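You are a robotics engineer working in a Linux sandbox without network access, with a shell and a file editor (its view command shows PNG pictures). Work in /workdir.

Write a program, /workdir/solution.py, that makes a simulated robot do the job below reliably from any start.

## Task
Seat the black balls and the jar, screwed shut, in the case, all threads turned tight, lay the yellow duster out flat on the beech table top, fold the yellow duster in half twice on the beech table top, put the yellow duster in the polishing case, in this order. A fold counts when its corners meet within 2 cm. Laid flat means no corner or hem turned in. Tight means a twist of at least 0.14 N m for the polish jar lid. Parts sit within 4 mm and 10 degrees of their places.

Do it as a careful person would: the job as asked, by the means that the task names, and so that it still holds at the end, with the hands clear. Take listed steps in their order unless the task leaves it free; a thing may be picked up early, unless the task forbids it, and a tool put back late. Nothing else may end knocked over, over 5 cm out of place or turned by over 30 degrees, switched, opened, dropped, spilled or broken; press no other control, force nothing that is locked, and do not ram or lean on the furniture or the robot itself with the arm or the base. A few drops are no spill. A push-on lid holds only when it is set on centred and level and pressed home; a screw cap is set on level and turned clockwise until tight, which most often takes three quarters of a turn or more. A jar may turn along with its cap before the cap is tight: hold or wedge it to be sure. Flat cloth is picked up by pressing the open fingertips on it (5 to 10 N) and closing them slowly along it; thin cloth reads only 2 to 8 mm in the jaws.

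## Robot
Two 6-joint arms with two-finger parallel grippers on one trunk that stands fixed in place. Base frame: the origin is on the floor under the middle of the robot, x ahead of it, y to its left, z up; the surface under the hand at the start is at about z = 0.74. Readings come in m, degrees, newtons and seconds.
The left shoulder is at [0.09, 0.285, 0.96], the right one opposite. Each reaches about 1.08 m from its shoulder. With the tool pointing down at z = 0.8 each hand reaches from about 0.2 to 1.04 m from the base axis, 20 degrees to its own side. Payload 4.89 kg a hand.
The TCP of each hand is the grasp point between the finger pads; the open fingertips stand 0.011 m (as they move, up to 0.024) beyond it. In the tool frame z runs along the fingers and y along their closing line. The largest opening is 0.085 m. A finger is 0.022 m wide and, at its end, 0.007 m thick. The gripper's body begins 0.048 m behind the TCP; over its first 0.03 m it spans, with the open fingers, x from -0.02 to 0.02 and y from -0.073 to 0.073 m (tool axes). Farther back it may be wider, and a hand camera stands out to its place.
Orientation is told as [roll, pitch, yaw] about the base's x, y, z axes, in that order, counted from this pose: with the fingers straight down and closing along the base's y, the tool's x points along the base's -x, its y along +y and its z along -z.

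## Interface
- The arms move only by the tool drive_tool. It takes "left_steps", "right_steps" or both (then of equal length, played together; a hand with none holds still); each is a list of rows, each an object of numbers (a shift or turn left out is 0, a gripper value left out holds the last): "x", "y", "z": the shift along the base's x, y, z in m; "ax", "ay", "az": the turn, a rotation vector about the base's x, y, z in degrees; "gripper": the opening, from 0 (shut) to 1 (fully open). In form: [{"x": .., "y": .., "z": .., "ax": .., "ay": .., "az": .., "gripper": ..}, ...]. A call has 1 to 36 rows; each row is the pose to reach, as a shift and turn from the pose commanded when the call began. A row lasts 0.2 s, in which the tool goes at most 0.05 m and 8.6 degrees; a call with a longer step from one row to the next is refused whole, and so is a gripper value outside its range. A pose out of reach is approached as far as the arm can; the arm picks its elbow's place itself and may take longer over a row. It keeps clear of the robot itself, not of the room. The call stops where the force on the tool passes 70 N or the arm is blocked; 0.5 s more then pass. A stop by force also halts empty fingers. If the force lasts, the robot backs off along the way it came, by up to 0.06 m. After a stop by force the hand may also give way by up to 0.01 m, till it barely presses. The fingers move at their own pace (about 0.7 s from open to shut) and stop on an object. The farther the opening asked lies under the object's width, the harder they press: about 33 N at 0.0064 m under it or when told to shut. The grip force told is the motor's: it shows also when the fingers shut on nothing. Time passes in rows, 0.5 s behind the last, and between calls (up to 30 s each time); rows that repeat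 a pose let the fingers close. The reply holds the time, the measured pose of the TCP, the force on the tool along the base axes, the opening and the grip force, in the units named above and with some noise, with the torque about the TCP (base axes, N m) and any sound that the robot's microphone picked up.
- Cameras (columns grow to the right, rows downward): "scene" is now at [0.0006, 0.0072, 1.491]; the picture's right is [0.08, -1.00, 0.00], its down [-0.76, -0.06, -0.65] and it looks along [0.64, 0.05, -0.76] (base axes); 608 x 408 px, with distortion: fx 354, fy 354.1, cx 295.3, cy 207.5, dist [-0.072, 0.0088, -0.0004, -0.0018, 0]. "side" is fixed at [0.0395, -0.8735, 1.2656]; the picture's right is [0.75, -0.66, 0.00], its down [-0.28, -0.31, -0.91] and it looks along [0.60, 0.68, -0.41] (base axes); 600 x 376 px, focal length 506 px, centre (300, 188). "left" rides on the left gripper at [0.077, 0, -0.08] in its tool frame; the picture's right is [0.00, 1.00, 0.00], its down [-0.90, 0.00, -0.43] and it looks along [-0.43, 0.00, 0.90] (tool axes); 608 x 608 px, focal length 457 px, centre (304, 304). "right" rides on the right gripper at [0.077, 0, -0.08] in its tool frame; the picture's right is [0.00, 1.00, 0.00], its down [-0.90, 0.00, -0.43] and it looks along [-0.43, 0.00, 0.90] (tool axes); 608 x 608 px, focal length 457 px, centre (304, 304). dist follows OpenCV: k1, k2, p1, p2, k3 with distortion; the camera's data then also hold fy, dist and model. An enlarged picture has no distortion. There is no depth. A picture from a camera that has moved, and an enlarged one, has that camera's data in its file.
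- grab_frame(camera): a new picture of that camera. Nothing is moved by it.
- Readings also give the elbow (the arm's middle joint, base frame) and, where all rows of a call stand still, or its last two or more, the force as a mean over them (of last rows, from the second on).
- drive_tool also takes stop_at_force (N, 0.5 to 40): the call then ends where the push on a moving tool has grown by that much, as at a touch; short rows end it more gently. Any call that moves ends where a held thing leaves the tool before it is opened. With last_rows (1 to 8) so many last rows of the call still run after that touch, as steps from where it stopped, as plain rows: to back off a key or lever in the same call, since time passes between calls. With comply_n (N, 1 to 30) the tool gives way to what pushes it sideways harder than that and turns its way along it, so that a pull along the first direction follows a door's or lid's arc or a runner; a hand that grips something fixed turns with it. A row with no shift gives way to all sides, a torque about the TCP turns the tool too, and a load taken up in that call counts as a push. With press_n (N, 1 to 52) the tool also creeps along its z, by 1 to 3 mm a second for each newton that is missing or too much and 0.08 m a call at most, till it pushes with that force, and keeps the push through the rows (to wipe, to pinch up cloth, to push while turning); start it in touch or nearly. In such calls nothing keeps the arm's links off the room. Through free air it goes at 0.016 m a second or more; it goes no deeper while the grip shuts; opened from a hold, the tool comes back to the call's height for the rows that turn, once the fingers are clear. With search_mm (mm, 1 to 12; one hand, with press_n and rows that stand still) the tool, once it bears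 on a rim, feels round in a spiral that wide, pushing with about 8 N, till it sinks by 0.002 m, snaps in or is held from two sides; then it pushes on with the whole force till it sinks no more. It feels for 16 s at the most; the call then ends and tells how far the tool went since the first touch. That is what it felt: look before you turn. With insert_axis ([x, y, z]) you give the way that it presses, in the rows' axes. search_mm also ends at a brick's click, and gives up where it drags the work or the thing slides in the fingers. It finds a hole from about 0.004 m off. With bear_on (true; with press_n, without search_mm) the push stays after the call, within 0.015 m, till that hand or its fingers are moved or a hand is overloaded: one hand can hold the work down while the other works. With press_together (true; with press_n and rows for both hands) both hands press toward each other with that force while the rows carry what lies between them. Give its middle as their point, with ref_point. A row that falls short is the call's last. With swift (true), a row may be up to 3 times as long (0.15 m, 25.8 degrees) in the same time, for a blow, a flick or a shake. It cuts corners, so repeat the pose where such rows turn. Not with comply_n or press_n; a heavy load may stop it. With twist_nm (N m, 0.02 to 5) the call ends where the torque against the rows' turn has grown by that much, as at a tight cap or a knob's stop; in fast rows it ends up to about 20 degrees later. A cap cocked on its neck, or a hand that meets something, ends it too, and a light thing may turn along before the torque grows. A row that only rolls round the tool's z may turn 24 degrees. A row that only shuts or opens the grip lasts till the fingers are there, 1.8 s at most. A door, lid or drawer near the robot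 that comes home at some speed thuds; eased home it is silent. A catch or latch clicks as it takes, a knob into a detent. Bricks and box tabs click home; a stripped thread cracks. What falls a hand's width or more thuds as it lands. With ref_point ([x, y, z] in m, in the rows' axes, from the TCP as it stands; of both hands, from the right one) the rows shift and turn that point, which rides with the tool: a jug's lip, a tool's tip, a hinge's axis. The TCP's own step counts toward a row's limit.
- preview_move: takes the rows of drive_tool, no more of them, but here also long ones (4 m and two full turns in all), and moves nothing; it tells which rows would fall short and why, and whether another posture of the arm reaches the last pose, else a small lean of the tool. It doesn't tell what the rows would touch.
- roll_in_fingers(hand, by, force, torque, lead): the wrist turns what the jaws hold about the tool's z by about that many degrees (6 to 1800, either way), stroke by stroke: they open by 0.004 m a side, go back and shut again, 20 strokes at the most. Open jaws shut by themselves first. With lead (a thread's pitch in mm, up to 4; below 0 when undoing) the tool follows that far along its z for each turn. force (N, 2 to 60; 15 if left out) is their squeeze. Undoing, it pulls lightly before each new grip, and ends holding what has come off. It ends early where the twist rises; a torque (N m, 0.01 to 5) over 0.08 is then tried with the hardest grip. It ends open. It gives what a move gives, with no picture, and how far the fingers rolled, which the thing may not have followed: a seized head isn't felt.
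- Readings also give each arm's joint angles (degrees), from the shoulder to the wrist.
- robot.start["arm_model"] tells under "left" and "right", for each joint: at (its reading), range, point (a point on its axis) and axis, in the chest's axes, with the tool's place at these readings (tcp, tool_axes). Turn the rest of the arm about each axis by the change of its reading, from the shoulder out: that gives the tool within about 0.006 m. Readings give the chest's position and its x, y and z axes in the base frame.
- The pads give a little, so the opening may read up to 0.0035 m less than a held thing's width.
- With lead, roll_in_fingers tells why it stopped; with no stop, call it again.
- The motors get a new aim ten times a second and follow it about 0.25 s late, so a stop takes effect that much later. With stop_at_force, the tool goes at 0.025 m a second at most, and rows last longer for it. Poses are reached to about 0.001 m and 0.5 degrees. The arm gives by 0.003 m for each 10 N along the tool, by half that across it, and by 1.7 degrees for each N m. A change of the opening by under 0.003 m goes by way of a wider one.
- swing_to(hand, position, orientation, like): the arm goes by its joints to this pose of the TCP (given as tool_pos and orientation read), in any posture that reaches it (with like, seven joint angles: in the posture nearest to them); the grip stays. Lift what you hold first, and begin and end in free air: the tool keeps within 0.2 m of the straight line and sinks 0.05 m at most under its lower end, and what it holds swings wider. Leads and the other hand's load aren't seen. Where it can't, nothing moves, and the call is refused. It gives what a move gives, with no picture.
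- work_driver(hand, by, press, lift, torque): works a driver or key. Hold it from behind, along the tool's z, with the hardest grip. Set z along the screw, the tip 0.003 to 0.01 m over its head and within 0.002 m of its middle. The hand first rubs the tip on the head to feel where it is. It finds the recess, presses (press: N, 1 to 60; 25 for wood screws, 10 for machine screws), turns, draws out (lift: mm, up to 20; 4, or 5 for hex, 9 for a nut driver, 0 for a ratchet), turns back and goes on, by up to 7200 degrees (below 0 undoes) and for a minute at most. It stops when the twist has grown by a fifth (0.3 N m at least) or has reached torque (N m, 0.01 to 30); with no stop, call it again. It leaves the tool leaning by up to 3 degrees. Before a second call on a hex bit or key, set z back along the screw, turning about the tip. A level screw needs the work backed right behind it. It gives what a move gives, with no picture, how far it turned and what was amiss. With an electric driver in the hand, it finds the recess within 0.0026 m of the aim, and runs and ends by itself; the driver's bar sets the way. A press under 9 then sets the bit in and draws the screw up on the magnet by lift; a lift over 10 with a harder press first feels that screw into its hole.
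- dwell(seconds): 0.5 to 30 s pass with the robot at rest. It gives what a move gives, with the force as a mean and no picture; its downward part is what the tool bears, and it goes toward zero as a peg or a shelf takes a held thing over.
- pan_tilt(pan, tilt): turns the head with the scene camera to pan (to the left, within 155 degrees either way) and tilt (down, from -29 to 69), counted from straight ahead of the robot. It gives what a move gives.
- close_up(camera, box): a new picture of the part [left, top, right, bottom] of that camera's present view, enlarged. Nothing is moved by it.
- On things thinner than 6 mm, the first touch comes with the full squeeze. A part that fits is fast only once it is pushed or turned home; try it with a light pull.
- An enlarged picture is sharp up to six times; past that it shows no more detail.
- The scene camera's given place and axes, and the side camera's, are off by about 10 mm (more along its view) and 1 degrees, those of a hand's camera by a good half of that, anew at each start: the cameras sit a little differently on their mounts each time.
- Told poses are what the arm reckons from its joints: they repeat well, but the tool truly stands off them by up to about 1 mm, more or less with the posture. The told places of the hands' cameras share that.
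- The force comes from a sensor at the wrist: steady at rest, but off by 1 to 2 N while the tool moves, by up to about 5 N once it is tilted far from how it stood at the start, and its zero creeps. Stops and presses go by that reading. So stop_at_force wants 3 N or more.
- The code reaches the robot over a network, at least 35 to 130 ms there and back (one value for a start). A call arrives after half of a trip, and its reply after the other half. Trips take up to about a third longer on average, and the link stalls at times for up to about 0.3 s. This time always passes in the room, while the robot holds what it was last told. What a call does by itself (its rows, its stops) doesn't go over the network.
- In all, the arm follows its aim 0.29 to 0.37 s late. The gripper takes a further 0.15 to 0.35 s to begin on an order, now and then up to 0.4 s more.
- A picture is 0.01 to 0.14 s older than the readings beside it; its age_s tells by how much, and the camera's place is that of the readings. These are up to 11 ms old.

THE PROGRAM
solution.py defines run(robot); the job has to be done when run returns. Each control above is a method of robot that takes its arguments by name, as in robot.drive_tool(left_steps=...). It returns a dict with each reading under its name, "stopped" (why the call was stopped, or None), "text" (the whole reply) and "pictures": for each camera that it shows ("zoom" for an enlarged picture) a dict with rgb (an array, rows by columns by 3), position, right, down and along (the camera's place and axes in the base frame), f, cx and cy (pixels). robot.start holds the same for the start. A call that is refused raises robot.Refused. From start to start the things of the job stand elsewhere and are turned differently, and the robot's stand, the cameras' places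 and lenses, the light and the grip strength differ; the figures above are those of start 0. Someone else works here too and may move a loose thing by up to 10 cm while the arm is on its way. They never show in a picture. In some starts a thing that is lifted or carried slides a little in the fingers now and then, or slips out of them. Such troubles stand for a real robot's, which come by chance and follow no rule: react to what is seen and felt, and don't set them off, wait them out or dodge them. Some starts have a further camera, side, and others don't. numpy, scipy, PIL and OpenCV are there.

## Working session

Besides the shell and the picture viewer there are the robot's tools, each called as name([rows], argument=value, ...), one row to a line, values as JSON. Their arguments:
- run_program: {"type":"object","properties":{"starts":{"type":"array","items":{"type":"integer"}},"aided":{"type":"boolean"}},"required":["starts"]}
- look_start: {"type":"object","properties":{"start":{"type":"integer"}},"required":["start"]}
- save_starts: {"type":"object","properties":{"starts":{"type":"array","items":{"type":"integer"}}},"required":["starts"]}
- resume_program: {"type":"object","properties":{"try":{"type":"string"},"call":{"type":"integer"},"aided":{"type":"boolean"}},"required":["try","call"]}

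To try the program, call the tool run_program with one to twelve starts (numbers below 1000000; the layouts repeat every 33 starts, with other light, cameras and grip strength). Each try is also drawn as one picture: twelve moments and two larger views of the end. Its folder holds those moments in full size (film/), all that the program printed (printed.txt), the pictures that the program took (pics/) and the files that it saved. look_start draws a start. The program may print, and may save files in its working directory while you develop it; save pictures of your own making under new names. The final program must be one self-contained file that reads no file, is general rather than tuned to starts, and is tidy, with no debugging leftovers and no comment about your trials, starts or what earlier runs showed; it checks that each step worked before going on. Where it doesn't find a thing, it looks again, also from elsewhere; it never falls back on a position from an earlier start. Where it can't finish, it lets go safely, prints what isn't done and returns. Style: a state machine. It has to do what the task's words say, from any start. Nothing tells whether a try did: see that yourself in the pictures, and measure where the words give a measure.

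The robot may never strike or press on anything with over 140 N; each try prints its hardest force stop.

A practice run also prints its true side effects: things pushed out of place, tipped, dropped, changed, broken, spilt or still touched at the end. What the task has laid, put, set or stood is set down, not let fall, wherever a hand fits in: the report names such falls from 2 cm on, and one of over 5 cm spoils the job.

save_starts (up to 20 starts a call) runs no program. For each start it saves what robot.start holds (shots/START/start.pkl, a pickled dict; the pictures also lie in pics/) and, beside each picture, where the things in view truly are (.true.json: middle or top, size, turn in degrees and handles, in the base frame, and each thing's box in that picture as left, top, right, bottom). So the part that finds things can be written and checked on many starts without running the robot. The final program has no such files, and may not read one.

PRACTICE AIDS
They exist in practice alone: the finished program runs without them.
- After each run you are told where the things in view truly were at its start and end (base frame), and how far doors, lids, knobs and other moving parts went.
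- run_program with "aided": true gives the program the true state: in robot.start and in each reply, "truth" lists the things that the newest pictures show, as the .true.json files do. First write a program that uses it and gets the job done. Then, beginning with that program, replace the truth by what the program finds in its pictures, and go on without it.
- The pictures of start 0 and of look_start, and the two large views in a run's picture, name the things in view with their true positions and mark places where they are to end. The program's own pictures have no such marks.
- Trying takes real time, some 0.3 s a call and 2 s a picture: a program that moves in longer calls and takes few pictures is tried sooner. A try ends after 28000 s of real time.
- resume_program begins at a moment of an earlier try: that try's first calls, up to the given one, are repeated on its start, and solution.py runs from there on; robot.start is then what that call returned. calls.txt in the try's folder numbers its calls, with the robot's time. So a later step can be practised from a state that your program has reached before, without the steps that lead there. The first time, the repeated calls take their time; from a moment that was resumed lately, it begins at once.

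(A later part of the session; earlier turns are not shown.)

View /workdir/tmp/m.png

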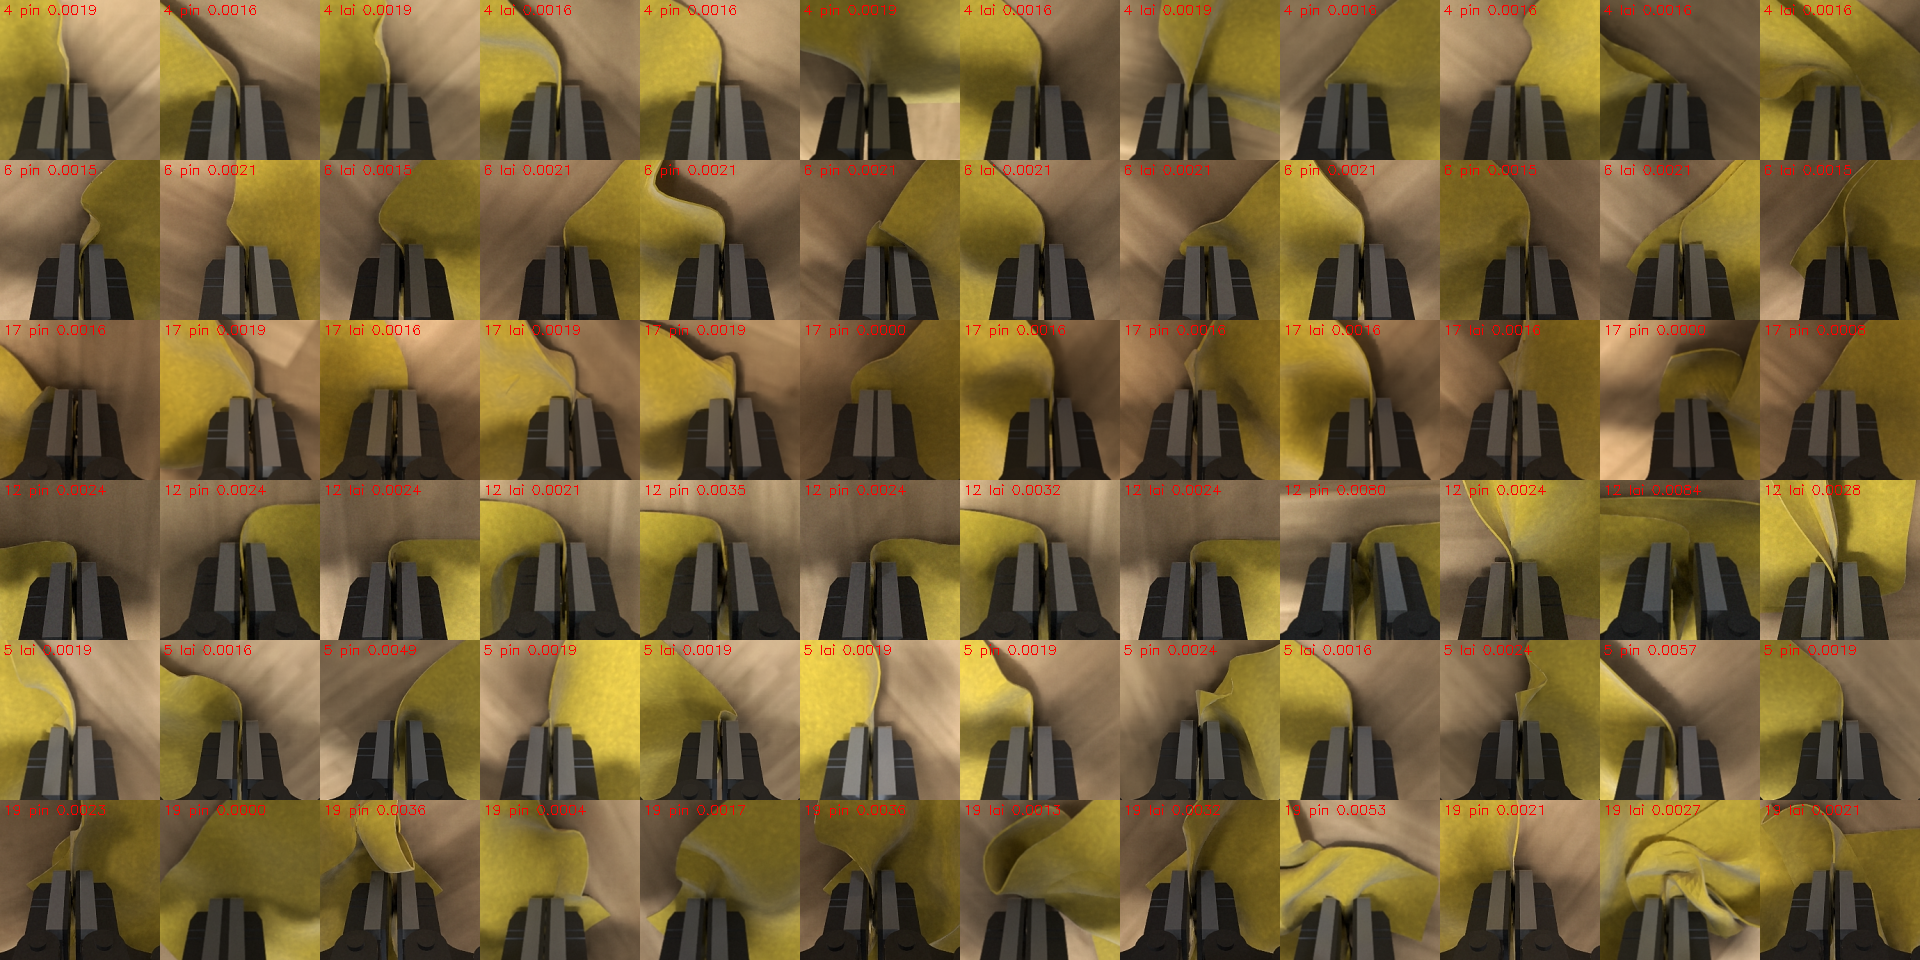

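```bash
cd /workdir; ls; wc -l src/*.py; cat src/a_core.py
```

```text
an.py
build.py
ed.py
exp
lib.py
mock.py
mont.py
pics
runs
shots
solution.py
src
start0
tmp
  331 src/a_core.py
  133 src/b_view.py
   62 src/c_find.py
  123 src/d_parts.py
   40 src/dbg.py
   82 src/e_duster.py
   87 src/f_bench.py
  244 src/g_parts.py
  244 src/h_fold.py
 1346 total
"""Packs the polishing case: both balls, the jar screwed shut, then the duster, spread and folded twice.

Lengths are in metres and angles in degrees, in the base frame. A pose is (x, y, z, yaw, lean_x, lean_y):
the TCP, the tool's turn about the vertical, and the horizontal way and amount by which the fingers lean.
"""
import functools
import itertools
from collections import Counter, namedtuple

import cv2
import numpy as np
from scipy import ndimage
from scipy.optimize import least_squares, minimize
from scipy.spatial.distance import cdist
from scipy.spatial.transform import Rotation

HANDS = ("left", "right")
OTHER = {"left": "right", "right": "left"}
UP = np.array([0.0, 0.0, 1.0])

# The robot
TOOL_DOWN = np.diag([-1.0, 1.0, -1.0])
CAMERA_PLACE = np.array([0.077, 0.0, -0.08])
CAMERA_AXES = np.array([[0.0, 1.0, 0.0], [-0.9026, 0.0, -0.4305], [-0.4305, 0.0, 0.9026]]).T
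FULL_OPEN = 0.085
FINGER_HALF_WIDTH = 0.011
ROW_KEYS = ("x", "y", "z", "ax", "ay", "az")
MAX_ROWS = 36

# The things
TABLE_Z = 0.74
BALL_RADIUS = 0.0064
REST_LIFT = 0.0048
JAR_FLATS, JAR_SHOULDER, JAR_HEIGHT, POLISH_RADIUS = 0.042, 0.034, 0.045, 0.0147
LID_RADIUS, LID_HEIGHT = 0.0205, 0.012
CASE_HALF, CASE_HEIGHT, CASE_FLOOR = np.array([0.1385, 0.1043]), 0.020, 0.005
TRAY_AT, TRAY_HALF = np.array([-0.034, 0.0]), 0.0975
POCKET_AT = np.array([0.0922, 0.0])
SOCKETS_AT = np.array([[0.0922, 0.07], [0.0922, -0.07]])
DUSTER_SIDE = 0.293


class Setback(Exception):
    """A step did not work out; the state machine recovers and tries it again."""


# ---------------------------------------------------------------- geometry

def unit(vector):
    return vector / max(np.linalg.norm(vector), 1e-9)


def distance(a, b):
    return float(np.linalg.norm(np.subtract(a, b)))


def heading(angle):
    return np.array([np.cos(np.radians(angle)), np.sin(np.radians(angle))])


def bearing(vector):
    return float(np.degrees(np.arctan2(vector[1], vector[0])))


def wrap(angle, period=360.0):
    return (angle + period / 2) % period - period / 2


def above(points, height):
    """Points of the plan at a height over the table."""
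    points = np.asarray(points, float)[..., :2]
    return np.concatenate([points, np.full(points.shape[:-1] + (1,), TABLE_Z + height)], axis=-1)


def ring(centre, radius, count=24, start=0.0):
    return np.asarray(centre)[:2] + radius * heading(start + np.arange(count) * 360 / count).T


def rectangle(half):
    return np.array([[1, 1], [-1, 1], [-1, -1], [1, -1]]) * half


def divided(rows, parts=4):
    """The rows, with others set in evenly between them."""
    return np.vstack([rows[:1]] + [np.linspace(a, b, parts + 1)[1:] for a, b in itertools.pairwise(rows)])


class Frame:
    """An origin and a direction in the plan."""

    def __init__(self, origin, angle):
        self.origin, self.angle = np.array(origin, float), float(angle)
        self.axes = np.array([heading(angle), heading(angle + 90)])

    def to_base(self, points):
        return self.origin + np.asarray(points) @ self.axes

    def to_local(self, points):
        return (np.asarray(points)[..., :2] - self.origin) @ self.axes.T


def tool_axes(pose):
    lean = Rotation.from_rotvec([pose[5], -pose[4], 0.0], degrees=True)
    return (lean * Rotation.from_rotvec([0.0, 0.0, pose[3]], degrees=True)).as_matrix() @ TOOL_DOWN


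def turn_between(pose, goal):
    return Rotation.from_matrix(tool_axes(goal) @ tool_axes(pose).T).as_rotvec(degrees=True)


def shifted(pose, shift):
    moved = np.array(pose, float)
    moved[:len(shift)] += shift
    return moved


def raised(pose, rise):
    return shifted(pose, UP * rise)


def tip_length(width):
    """How far the fingertips stand beyond the TCP; they swing on an arc as they close."""
    return 0.057 * np.sqrt(1 - (width / 0.114 - 0.103) ** 2) - 0.0329


def pose_with(offset, point, yaw, lean=(0.0, 0.0)):
    """The pose that brings a place given in tool axes to a point."""
    pose = np.r_[point, yaw, lean]
    return shifted(pose, -tool_axes(pose) @ offset)


def place_of(offset, pose):
    return pose[:3] + tool_axes(pose) @ offset


TIP = UP * tip_length(0.0)


# ---------------------------------------------------------------- arms

class Arm:
    """Reach and outline of one arm, taken from the robot's own joint model."""

    def __init__(self, model, chest):
        point, axis = np.array(model["point"]) + chest, np.array(model["axis"])
        tcp = np.array(model["tcp"]) + chest
        self.base = point[0]
        self.upper = np.linalg.norm(np.cross(point[3] - point[1], axis[1]))
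        self.fore = np.linalg.norm(np.cross(point[4] - point[3], axis[1]))
        self.inset = (point[5] - point[0]) @ axis[1]
        self.knuckle = abs((point[6] - point[5]) @ axis[5])
        self.tool = abs((tcp - point[5]) @ axis[6])

    def azimuth(self, point):
        out = np.asarray(point)[:2] - self.base[:2]
        return bearing(out) - np.degrees(np.arcsin(np.clip(self.inset / np.linalg.norm(out), -1, 1)))

    def wrist(self, pose):
        """The three wrist joints, from the forearm's end to the tool's root."""
        along = tool_axes(pose)[:, 2]
        root = pose[:3] - self.tool * along
        side = np.r_[heading(self.azimuth(root) + 90), 0.0]
        middle = root - self.knuckle * unit(np.cross(along, side))
        return middle - self.inset * side, middle, root

    def spare(self, pose):
        """The stretch that the arm has left at a pose; below zero it is out of reach."""
        if abs(pose[3] - self.azimuth(pose)) > 160:
            return -1.0
        return self.upper + self.fore - 0.010 - distance(self.wrist(pose)[0], self.base)

    def leaning(self, offset, point, yaw, lean=(0.0, 0.0), most=60):
        """Like pose_with, leaning outward as much as it takes to reach; None if that is too much."""
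        out = heading(self.azimuth(point))
        for more in range(0, most + 1, 2):
            pose = pose_with(offset, point, yaw, lean + more * out)
            if self.spare(pose) >= 0:
                return pose
        return None

    def pitching(self, offset, point, yaw, tilt=0.0, most=34):
        """Like leaning, but about the fingers' closing line only, which thus stays level."""
        sense = np.sign(heading(yaw) @ heading(self.azimuth(point))) or 1.0
        for pitch in np.arange(tilt * sense, most + 1, 2) * sense:
            pose = pose_with(offset, point, yaw, pitch * heading(yaw))
            if min(self.spare(pose), self.spare(raised(pose, 0.04))) >= 0:
                return pose
        return None

    def lifted(self, pose, height):
        """A pose over the given one with the TCP at least this high, leaning as reach asks."""
        point = above(pose, max(height, pose[2] - TABLE_Z))
        reached = self.leaning(np.zeros(3), point, pose[3], pose[4:])
        return np.r_[point, pose[3:]] if reached is None else reached

    def spheres(self, pose):
        """Centres and radii of spheres that cover the forearm, wrist, gripper and camera."""
        end, middle, root = self.wrist(pose)
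        span, way = distance(end, self.base), unit(end - self.base)
        along = (span ** 2 + self.upper ** 2 - self.fore ** 2) / (2 * span)
        elbow = self.base + along * way + np.sqrt(max(self.upper ** 2 - along ** 2, 0)) * unit(UP - way * way[2])
        gripper = np.array([[0, 0, 0.01], [0, 0.03, -0.03], [0, -0.03, -0.03], [0, 0.035, -0.065],
                            [0, -0.035, -0.065], CAMERA_PLACE, [0, 0, -0.11], [0, 0, -0.15], [0, 0, -0.19]])
        centres = np.vstack([np.linspace(elbow, end, 7), (end + middle) / 2, middle, root,
                             pose[:3] + gripper @ tool_axes(pose).T])
        return centres, np.r_[[0.06] * 10, 0.02, [0.027] * 4, 0.03, [0.048] * 3]


class Rig:
    """The robot's calls, with its latest readings and the hand cameras' true mounts."""

    def __init__(self, robot):
        self.robot = robot
        self.readings = dict(robot.start)
        chest = np.array(robot.start["chest position"])
        self.arms = {hand: Arm(robot.start["arm_model"][hand], chest) for hand in HANDS}
        self.mounts = {hand: np.zeros(6) for hand in HANDS}
        self.facing = 0.0

    def call(self, name, **arguments):
        reply = getattr(self.robot, name)(**arguments)
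        self.readings.update(reply)
        DBG.call(self, name, arguments, reply)  #DBG
        return reply

    def width(self, hand):
        return self.readings[hand + "_width"]

    def force(self, hand):
        return np.array(self.readings[hand + "_ft_force"])

    def pose(self, hand):
        position = np.array(self.readings[hand + "_tool_pos"])
        turn = Rotation.from_euler("xyz", self.readings[hand + "_orientation"], degrees=True)
        along = turn.apply(-UP)
        lean = unit(along[:2]) * np.degrees(np.arctan2(np.linalg.norm(along[:2]), -along[2]))
        upright = Rotation.from_rotvec([-lean[1], lean[0], 0.0], degrees=True) * turn
        azimuth = self.arms[hand].azimuth(position)
        return np.r_[position, azimuth + wrap(upright.as_rotvec(degrees=True)[2] - azimuth), lean]

    def gap(self, poses):
        """The least room between the two arms at these poses."""
        (left, left_radii), (right, right_radii) = (self.arms[hand].spheres(poses[hand]) for hand in HANDS)
        return (cdist(left, right) - left_radii[:, None] - right_radii).min()

    def follow(self, paths, pace=0.045, turn_pace=7.5, width=None, **options):
        """Moves the hands together through their lists of poses; returns why that was stopped, or None."""
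        tracks = {hand: [self.pose(hand)] for hand in paths}
        for goals in zip(*paths.values()):
            legs = [(track[-1], goal) for track, goal in zip(tracks.values(), goals)]
            length = max(max(distance(a[:3], b[:3]) / pace, distance(a[3:], b[3:]) / turn_pace) for a, b in legs)
            for track, (a, b) in zip(tracks.values(), legs):
                track.extend(np.linspace(a, b, int(length) + 2)[1:])
        done, last = 0, len(next(iter(tracks.values()))) - 1
        while done < last:
            end = min(done + MAX_ROWS, last)
            while any(distance(pose[3:], track[done][3:]) > 150
                      for track in tracks.values() for pose in track[done:end + 1]):
                end -= 1
            steps = {hand + "_steps": [self.row(track[done], pose, width) for pose in track[done + 1:end + 1]]
                     for hand, track in tracks.items()}
            stopped = self.call("drive_tool", **steps, **options)["stopped"]
            if stopped:
                return stopped
            done = end
        return None

    @staticmethod
    def row(origin, pose, width):
        row = dict(zip(ROW_KEYS, np.r_[pose[:3] - origin[:3], turn_between(origin, pose)].tolist()))
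        if width is not None:
            row["gripper"] = float(np.clip(width / FULL_OPEN, 0, 1))
        return row

    def move_all(self, paths, **options):
        """Like follow, for moves that have to arrive."""
        if any(pose is None for path in paths.values() for pose in path):
            raise Setback("a pose is out of reach")
        stopped = self.follow(paths, **options)
        if stopped:
            raise Setback(stopped)
        for hand, path in paths.items():
            if distance(self.pose(hand)[:3], path[-1][:3]) > 0.015:
                raise Setback(f"the {hand} hand fell short of its goal")

    def move(self, hand, *path, **options):
        self.move_all({hand: path}, **options)

    def travel(self, hand, goal, height=0.11, **options):
        """Goes to a pose by a way that keeps the TCP at least this high over the table."""
        if goal is None:
            raise Setback("a pose is out of reach")
        other = OTHER[hand]
        if any(self.gap({hand: pose, other: self.pose(other)}) < 0.06
               for pose in np.linspace(self.pose(hand), goal, 8)[1:]):
            self.park(other)
        self.move(hand, *self.way_to(hand, goal, height), **options)

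    def way_to(self, hand, goal, height):
        return [self.arms[hand].lifted(pose, height) for pose in (self.pose(hand), goal)] + [goal]

    def park(self, hand):
        """Draws a hand back to its own side, out of the other's way and view."""
        arm = self.arms[hand]
        place = above(arm.base[:2] + 0.45 * heading(self.facing + (20 if hand == "left" else -20)), 0.35)
        if distance(self.pose(hand)[:3], place) > 0.03:
            self.move(hand, *self.way_to(hand, np.r_[place, arm.azimuth(place), 0, 0], 0.11))

    def touch(self, hand, depth, force=4.0):
        """Sinks by at most this depth; tells whether the tool met something."""
        return bool(self.follow({hand: [raised(self.pose(hand), -depth)]}, pace=0.003, stop_at_force=force))

    def grip(self, hands, *widths, **options):
        rows = [{"gripper": float(np.clip(width / FULL_OPEN, 0, 1))} for width in widths]
        self.call("drive_tool", **{hand + "_steps": rows for hand in hands}, **options)

    def view(self, hand):
        picture = self.call("grab_frame", camera=hand)["pictures"][hand]
        return View.of_hand(picture, self.pose(hand), self.mounts[hand])

    def sighting(self, hand, point, reach, yaw=None, lean=(0.0, 0.0)):
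        """The pose whose camera sees a point from this far, clear of the fingers."""
        arm = self.arms[hand]
        offset = CAMERA_PLACE + reach * CAMERA_AXES @ unit(np.array([0.0, -0.17, 1.0]))
        return arm.leaning(offset, point, arm.azimuth(point) if yaw is None else yaw, np.array(lean))

    def look(self, hand, point, reach, yaw=None, lean=(0.0, 0.0)):
        self.travel(hand, self.sighting(hand, point, reach, yaw, lean), width=FULL_OPEN)
        self.call("dwell", seconds=0.5)
        return self.view(hand)
```

```bash
cd /workdir; cat src/b_view.py src/c_find.py
```

```text
# ---------------------------------------------------------------- pictures

class View:
    """A picture with the place and lens of its camera."""

    def __init__(self, picture, position=None, axes=None):
        self.picture, self.rgb = picture, picture["rgb"]
        self.position = np.array(picture["position"]) if position is None else position
        self.axes = np.c_[picture["right"], picture["down"], picture["along"]] if axes is None else axes
        self.focal = np.array([picture["f"], picture.get("fy", picture["f"])])
        self.centre = np.array([picture["cx"], picture["cy"]]) - 0.5
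        self.radial = np.array(picture.get("dist", (0.0, 0.0)))[:2]

    @classmethod
    def of_hand(cls, picture, pose, mount):
        axes = tool_axes(pose) @ CAMERA_AXES @ Rotation.from_rotvec(mount[3:]).as_matrix()
        return cls(picture, place_of(CAMERA_PLACE + mount[:3], pose), axes)

    def bulge(self, rays):
        square = np.minimum((rays ** 2).sum(axis=-1, keepdims=True), 2.0)
        return 1 + self.radial[0] * square + self.radial[1] * square ** 2

    def project(self, points):
        local = (points - self.position) @ self.axes
        rays = local[..., :2] / np.maximum(local[..., 2:], 1e-3)
        return (rays * self.bulge(rays) * self.focal + self.centre).astype(np.float32)

    def ground(self, pixels, height=0.0):
        """Where the rays through these pixels come to a height over the table."""
        seen = rays = (np.asarray(pixels, float) - self.centre) / self.focal
        for _ in range(4):
            rays = seen / self.bulge(rays)
        rays = rays @ self.axes.T[:2] + self.axes[:, 2]
        return self.position[:2] + rays[..., :2] * (TABLE_Z + height - self.position[2]) / rays[..., 2:]

    def shows(self, points):
        pixels = self.project(points)
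        return ((pixels >= 0) & (pixels <= np.array(self.rgb.shape[1::-1]) - 1)).all(axis=-1)

    def sample(self, points):
        """The picture's green at a list of points in space."""
        return ndimage.map_coordinates(self.rgb[..., 1], self.project(points).T[::-1], order=1, output=np.float32)


class Plan:
    """A view redrawn to scale as seen from above, with its colours told relative to the table's wood."""

    def __init__(self, view, centre, half, scale, height=0.0):
        self.view, self.scale, self.corner = view, scale, np.asarray(centre)[:2] - half
        steps = np.arange(int(2 * half / scale))
        self.points = self.to_base(np.stack(np.meshgrid(steps, steps), axis=-1))
        pixels = view.project(above(self.points, height))
        self.seen = ((pixels >= 0) & (pixels <= np.array(view.rgb.shape[1::-1]) - 1)).all(axis=-1)
        self.rgb = cv2.remap(view.rgb, pixels, None, cv2.INTER_LINEAR, borderMode=cv2.BORDER_REPLICATE)
        self.light, self.red, self.yellow = np.moveaxis(tones(self.rgb) - wood_tone(view.rgb), -1, 0)

    def to_base(self, cells):
        return self.corner + np.asarray(cells) * self.scale

    def to_cells(self, points):
        return np.round((np.asarray(points)[..., :2] - self.corner) / self.scale).astype(np.int32)

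    def inside(self, polygon):
        return cv2.fillPoly(np.zeros(self.seen.shape, np.uint8), [self.to_cells(polygon)], 1) > 0

    def at(self, image, points):
        cells = np.clip(self.to_cells(points), 0, len(image) - 1)
        return image[cells[..., 1], cells[..., 0]]

    def disc(self, size):
        cells = int(size / self.scale) // 2 * 2 + 1
        return cv2.getStructuringElement(cv2.MORPH_ELLIPSE, (cells, cells))

    def blobs(self, mask, speck=0.0, crack=0.0):
        """The outlines of a mask's patches, largest first, with cracks closed and specks left out."""
        mask = cv2.morphologyEx(mask.astype(np.uint8), cv2.MORPH_CLOSE, self.disc(crack))
        mask = cv2.morphologyEx(mask, cv2.MORPH_OPEN, self.disc(speck))
        contours = cv2.findContours(mask, cv2.RETR_EXTERNAL, cv2.CHAIN_APPROX_NONE)[0]
        outlines = [self.to_base(contour[:, 0]) for contour in contours if cv2.contourArea(contour) > 0]
        return sorted(outlines, key=area, reverse=True)

    def wood(self):
        return self.seen & (self.light > -0.6) & (abs(self.red) < 0.13) & (abs(self.yellow - 0.02) < 0.22)


def tones(rgb):
    """Logarithms of green, of red over green and of green over blue."""
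    red, green, blue = np.moveaxis(np.log(cv2.GaussianBlur(rgb.astype(np.float32), (0, 0), 0.8) + 8), -1, 0)
    return np.stack([green, red - green, green - blue], axis=-1)


def wood_tone(rgb):
    """The tones of the light, warm wood in a picture, whatever the camera's exposure and cast."""
    values = tones(rgb)[::3, ::3].reshape(-1, 3)
    light, red, yellow = values.T
    warm = values[(red > 0.02) & (red < 0.42) & (yellow > 0.17) & (yellow < 0.68) & (yellow > red) & (light > 4.4)]
    if len(warm) < 50:
        return np.array([5.15, 0.21, 0.37], np.float32)
    return np.median(warm[warm[:, 0] > np.percentile(warm[:, 0], 95) - 0.4], axis=0)


def area(outline):
    return cv2.contourArea(np.float32(outline))


def centroid(outline):
    moments = cv2.moments(np.float32(outline) * 1000)
    return np.array([moments["m10"], moments["m01"]]) / moments["m00"] / 1000


def resampled(outline, step):
    closed = np.vstack([outline, outline[:1]])
    run = np.r_[0, np.cumsum(np.linalg.norm(np.diff(closed, axis=0), axis=1))]
    marks = np.arange(0, run[-1], step)
    return np.c_[np.interp(marks, run, closed[:, 0]), np.interp(marks, run, closed[:, 1])]


def hull(points):
    return cv2.convexHull(np.float32(points))[:, 0].astype(float)


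def depth_in(outline, point):
    """How far a point lies inside an outline; below zero outside it."""
    return cv2.pointPolygonTest(np.float32(outline), (float(point[0]), float(point[1])), True)


def box_around(outline, towards):
    """The frame and half sizes of the least rectangle round an outline, with its x axis nearest a bearing."""
    centre, _, angle = cv2.minAreaRect(np.float32(outline) * 1000)
    frame = Frame(np.array(centre) / 1000, towards + wrap(angle - towards, 90))
    return frame, abs(frame.to_local(outline)).max(axis=0)


# ---------------------------------------------------------------- camera mounts and the table

def wood_grain(view, centre):
    plan = Plan(view, centre, 0.24, 0.0008)
    grain = cv2.GaussianBlur(plan.light, (0, 0), 0.8) - cv2.GaussianBlur(plan.light, (0, 0), 6)
    bare = cv2.morphologyEx((plan.wood() & (plan.red < 0.08)).astype(np.uint8), cv2.MORPH_CLOSE, plan.disc(0.008))
    return plan, grain, cv2.erode(bare, np.ones((41, 41), np.uint8))


def grain_matches(first, second, search, half=16):
    """The pixels at which two views show the same marks in the wood."""
    (plan, grain, bare), (other_plan, other_grain, other_bare) = first, second
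    edge = half + search
    shared = np.pad((bare & other_bare)[edge:-edge, edge:-edge], edge)
    marks = cv2.goodFeaturesToTrack(grain, 50, 0.03, 15, mask=shared, blockSize=11)
    pairs = []
    for u, v in [] if marks is None else marks[:, 0].astype(int):
        fit = cv2.matchTemplate(other_grain[v - edge:v + edge + 1, u - edge:u + edge + 1],
                                grain[v - half:v + half + 1, u - half:u + half + 1], cv2.TM_CCOEFF_NORMED)
        _, peak, _, (a, b) = cv2.minMaxLoc(fit)
        if peak > 0.65 and min(a, b) > 0 and max(a, b) < 2 * search:
            before, after = np.array([fit[b, a - 1], fit[b - 1, a]]), np.array([fit[b, a + 1], fit[b + 1, a]])
            fraction = (before - after) / (before + after - 2 * peak - 1e-6) / 2
            pairs.append([(u, v), fraction + (u + a - search, v + b - search)])
    points = above(plan.to_base(np.reshape(pairs, (-1, 2, 2))), 0.0)
    return plan.view.project(points[:, 0]), other_plan.view.project(points[:, 1])


def find_mount(shots, centre):
    """The shift and turn of a hand camera that make its pictures of the table agree, or None."""
    mount = np.zeros(6)
    for search in (36, 10, 5):
        grains = [wood_grain(View.of_hand(picture, pose, mount), centre) for picture, pose in shots]
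        matches = [(i, j, *grain_matches(grains[i], grains[j], search))
                   for i, j in itertools.combinations(range(len(shots)), 2)]

        def misfit(trial):
            views = [View.of_hand(picture, pose, trial) for picture, pose in shots]
            return np.concatenate([(views[i].ground(a) - views[j].ground(b)).ravel() for i, j, a, b in matches]
                                  + [0.02 * trial]) * 1000

        for tolerance in (3.0, 0.5):
            mount = least_squares(misfit, mount, loss="cauchy", f_scale=tolerance, x_scale=0.01).x
    errors = abs(misfit(mount))
    DBG.log("mount", mount, len(errors), np.median(errors))  #DBG
    return mount if (errors < 0.6).sum() > max(80, 0.6 * len(errors)) else None


def find_table(views):
    """The frame (x away from the robot) and half sizes of as much table top as the views show, or None."""
    plans = [Plan(view, (0.5, 0.0), 1.2, 0.004) for view in views]
    blobs = plans[0].blobs(np.any([plan.wood() for plan in plans], axis=0), speck=0.05)
    blobs = [blob for blob in blobs if area(blob) > 0.015 and cdist(blob[::4], blobs[0][::4]).min() < 0.25]
    if sum(map(area, blobs)) < 0.2:
        return None
    outline = hull(np.vstack(blobs))
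    frame, half = box_around(outline, bearing(centroid(outline)))
    if half[0] > half[1]:
        frame, half = box_around(outline, frame.angle + 90 * np.sign(frame.axes[1] @ frame.origin))
    return frame, half - 0.005
```

```bash
cd /workdir; cat src/d_parts.py src/e_duster.py
```

```text
# ---------------------------------------------------------------- the case and the parts in pictures

def hexagon(centre, flats, corner_bearing):
    return ring(centre, flats / np.sqrt(3), 6, corner_bearing)


def case_rims():
    """Points along the case's outer edge and its tray's rim, and the ways outward from them."""
    figures = rectangle(CASE_HALF), TRAY_AT + rectangle(TRAY_HALF)
    marks = [(point, heading(bearing(b - a) + 90)) for figure in figures
             for a, b in zip(figure, np.roll(figure, 1, axis=0))
             for point in np.linspace(a, b, int(distance(a, b) / 0.003))[1:-1]]
    return np.moveaxis(marks, 1, 0)


RIM_POINTS, RIM_OUTWARD = case_rims()


def rim_contrast(view, case, spread):
    """How much lighter the picture is just outside the case's rims than just inside them."""
    outer, inner = (above(case.to_base(RIM_POINTS + side * RIM_OUTWARD), CASE_HEIGHT) for side in (spread, -spread))
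    shown = view.shows(outer)
    step = np.log((view.sample(outer) + 8) / (view.sample(inner) + 8))
    return np.tanh(np.maximum(step[shown], 0) / 0.6).sum() / max(shown.sum(), 100)


def fit_case(view, case):
    """The case's frame near a rough one, and how clearly its rims show there."""
    def moved(change):
        return Frame(case.origin + change[:2] / 1000, case.angle + change[2] / 2)

    trials = np.array(list(itertools.product(range(-12, 13, 3), range(-9, 10, 3), (-5, 0, 5))), float)
    change = max(trials, key=lambda trial: rim_contrast(view, moved(trial), 0.0025))
    for spread in (0.002, 0.0007):
        simplex = change + np.vstack([np.zeros(3), np.eye(3)]) * spread * 600
        change = minimize(lambda trial: -rim_contrast(view, moved(trial), spread), change, method="Nelder-Mead",
                          options={"initial_simplex": simplex, "xatol": 0.05, "fatol": 0.001}).x
    return moved(change), rim_contrast(view, moved(change), 0.0012)


def find_case(view, table):
    """The case's frame, with x toward its pocket, if a view shows all of it; else None."""
    plan = Plan(view, table.origin, 0.7, 0.002, CASE_HEIGHT)
    walnut = plan.seen & (plan.light < -0.55) & (abs(plan.red - 0.14) < 0.16) & (abs(plan.yellow + 0.02) < 0.18)
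    for outline in plan.blobs(walnut, speck=0.014, crack=0.006):
        box, half = box_around(outline, table.angle)
        if abs(np.sort(half)[::-1] - CASE_HALF).max() < 0.015:
            lengthwise = box.angle + 90 * (half[1] > half[0])
            case, clarity = max((fit_case(view, Frame(box.origin, wrap(lengthwise + turn))) for turn in (0, 180)),
                                key=lambda fit: fit[1])
            DBG.log("case", case.origin, case.angle, clarity)  #DBG
            if clarity > 0.33:
                return case
    return None


def ball_mask(plan):
    ground = ndimage.grey_closing(plan.light, size=int(0.02 / plan.scale))
    black = (plan.light < -0.8) & (plan.red + plan.yellow < -0.2) & (plan.red > -0.5)
    return ndimage.binary_fill_holes(black | (ground > -0.5) & (plan.light < ground - 0.7))


def polish_mask(plan):
    return (plan.light > -1.7) & (abs(plan.red - 0.04) < 0.125) & (plan.yellow < -0.15)


def lid_mask(plan):
    return plan.red > 0.33


# A part is found by a round mark of one colour: its mask, its radius, and how high over the part's foot it lies.
# The fingers take the part where it has this width, with their tips at this height over its foot.
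Part = namedtuple("Part", "name mask radius mark height width tips seated")
BALL = Part("ball", ball_mask, 0.0057, 0.007, 2 * BALL_RADIUS, 2 * BALL_RADIUS, 0.0018, 0.0156)
JAR = Part("jar", polish_mask, POLISH_RADIUS, JAR_HEIGHT, JAR_HEIGHT, JAR_FLATS, 0.019, 0.005)
LID = Part("lid", lid_mask, LID_RADIUS, 0.0105, LID_HEIGHT, 2 * LID_RADIUS, 0.0025, 0.045)


def find_marks(view, part, centre, half, foot=0.0):
    """The places, nearest the centre first, where a view shows such a part, if its foot is at this height."""
    plan = Plan(view, centre, half, min(half / 250, 0.001), foot + part.mark)
    places = []
    for outline in plan.blobs(plan.seen & part.mask(plan), speck=0.5 * part.radius, crack=0.002):
        size = np.sqrt(area(outline) / np.pi)
        place = centroid(outline)
        spokes = np.linalg.norm(outline - place, axis=1)
        if 0.7 < size / part.radius < 1.35 and spokes.min() > 0.55 * spokes.max():
            around = ring(place, 1.15 * size + 0.001)
            walled = plan.at((plan.red < -0.08) & (plan.light > -1.5), around).mean() > 0.25
            if plan.at(plan.seen, around).all() and (walled or part is not JAR):
                places.append(place)
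    return sorted(places, key=lambda place: distance(place, centre[:2]))


def on_rest(view, place):
    """Whether a ball lies on the green rest."""
    plan = Plan(view, place, 0.03, 0.001, BALL_RADIUS)
    return plan.at(plan.red < -0.55, ring(place, 0.012)).mean() > 0.5


def jar_corner(view, place, foot=0.0):
    """The bearing of one of the six corners of the jar."""
    plan = Plan(view, place, 0.05, 0.0003, foot + JAR_SHOULDER)
    pale = np.clip(-(plan.yellow + 0.12) / 0.08, -1, 1)

    def agreement(angle):
        edges = np.vstack([above(hexagon(place, JAR_FLATS, angle), foot + height) for height in (0, JAR_SHOULDER)])
        return pale[plan.inside(hull(view.ground(view.project(edges), foot + JAR_SHOULDER)))].sum()

    return float(np.argmax(ndimage.gaussian_filter1d([agreement(angle) for angle in range(60)], 2.0, mode="wrap")))


def slide_between(before, after, rim, search=30):
    """By how many pixels a held part, with this rim in the first view, has moved in the second."""
    first, second = (np.float32(np.pad(tones(view.rgb) * (0.15, 1, 1), [(search, search)] * 2 + [(0, 0)], "edge"))
                     for view in (before, after))
    left, top, width, height = cv2.boundingRect(before.project(rim))
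    fit = cv2.matchTemplate(second[top:, left:][:height + 2 * search, :width + 2 * search],
                            first[top + search:, left + search:][:height, :width], cv2.TM_CCOEFF_NORMED)
    DBG.log("slide", np.subtract(cv2.minMaxLoc(fit)[3], search), fit.max())  #DBG
    return distance(cv2.minMaxLoc(fit)[3], (search, search))

# ---------------------------------------------------------------- the duster in pictures

Tip = namedtuple("Tip", "point inward angle merit")


def duster_mask(plan):
    tint = plan.yellow - plan.red
    possible = plan.seen & (plan.red > -0.25) & (plan.light > -2.0)
    surely = tint[possible & (tint > 0.28)]
    return possible & (tint > (np.clip(0.35 * np.median(surely), 0.14, 0.25) if len(surely) else 0.25))


def line_through(points):
    """The middle of a run of points, its direction from first to last, and their scatter about that line."""
    middle = points.mean(axis=0)
    _, spread, axes = np.linalg.svd(points - middle, full_matrices=False)
    return middle, axes[0] * np.sign(axes[0] @ (points[-1] - points[0])), spread[1] / np.sqrt(len(points))


def crossing(first, second):
    along = np.linalg.lstsq(np.c_[first[1], -second[1]], second[0] - first[0], rcond=None)[0][0]
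    return first[0] + along * first[1]


class Shape:
    """The outline of the duster as it lies."""

    def __init__(self, outline):
        self.outline = resampled(ndimage.gaussian_filter1d(outline, 1.0, axis=0, mode="wrap"), 0.001)
        self.centre = centroid(outline)
        self.cover = area(outline) / DUSTER_SIDE ** 2

    def run(self, index, first, last):
        return self.outline[(index + np.arange(first, last, np.sign(last - first))) % len(self.outline)]

    def tips(self):
        """The outline's points; the merit of each tells how much it looks like a corner of the cloth."""
        back, ahead = (np.roll(self.outline, shift, axis=0) - self.outline for shift in (12, -12))
        bend = np.linalg.norm(back + ahead, axis=1)
        tips = []
        for index in np.flatnonzero((bend > 0.006) & (bend == ndimage.maximum_filter1d(bend, 17, mode="wrap"))):
            point, inward = self.outline[index], unit(back[index] + ahead[index])
            if depth_in(self.outline, point + 0.004 * inward) > 0:
                sides = line_through(self.run(index, -4, -32)), line_through(self.run(index, 4, 32))
                angle = np.degrees(np.arccos(np.clip(sides[0][1] @ sides[1][1], -1, 1)))
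                flaws = [(angle - 88) / 16, distance(crossing(*sides), point) / 0.005,
                         (sides[0][2] + sides[1][2]) / 0.002]
                tips.append(Tip(point, inward, angle, 1 / (1 + np.sum(np.square(flaws)))))
        return tips

    def corners(self):
        """The corners of the four-sided figure that the outline's sides follow, anticlockwise."""
        frame, half = box_around(self.outline, 0.0)
        local = frame.to_local(self.outline) / half
        sides = []
        for angle in (0, 90, 180, 270):
            out, along = local @ heading(angle), abs(local @ heading(angle + 90))
            sides.append(line_through(self.outline[(out > along) & (along < 0.8)]))
        return np.array([crossing(sides[i], sides[(i + 1) % 4]) for i in range(4)])

    def is_flat(self):
        if self.cover < 0.9:
            return False
        corners = self.corners()
        dent = max(-depth_in(self.outline, point) for point in np.vstack([corners, resampled(corners, 0.01)]))
        DBG.log("flat?", self.cover, dent, np.linalg.norm(corners - np.roll(corners, 1, 0), axis=1))  #DBG
        return dent < 0.009


def find_duster(view, centre, half=0.34, scale=0.001):
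    """The duster's shape in a view and whether all of it shows, or None."""
    plan = Plan(view, centre, half, scale, height=0.002)
    blobs = plan.blobs(duster_mask(plan), speck=0.003, crack=0.003)
    if not blobs or area(blobs[0]) < 0.003:
        return None
    hidden = cv2.morphologyEx((~plan.seen | (plan.light < -0.7) & (plan.yellow < -0.12)).astype(np.uint8),
                              cv2.MORPH_OPEN, plan.disc(0.012))
    shape = Shape(blobs[0])
    shape.whole = plan.at(cv2.dilate(hidden, plan.disc(0.008)), shape.outline).sum() < 8
    return shape
```

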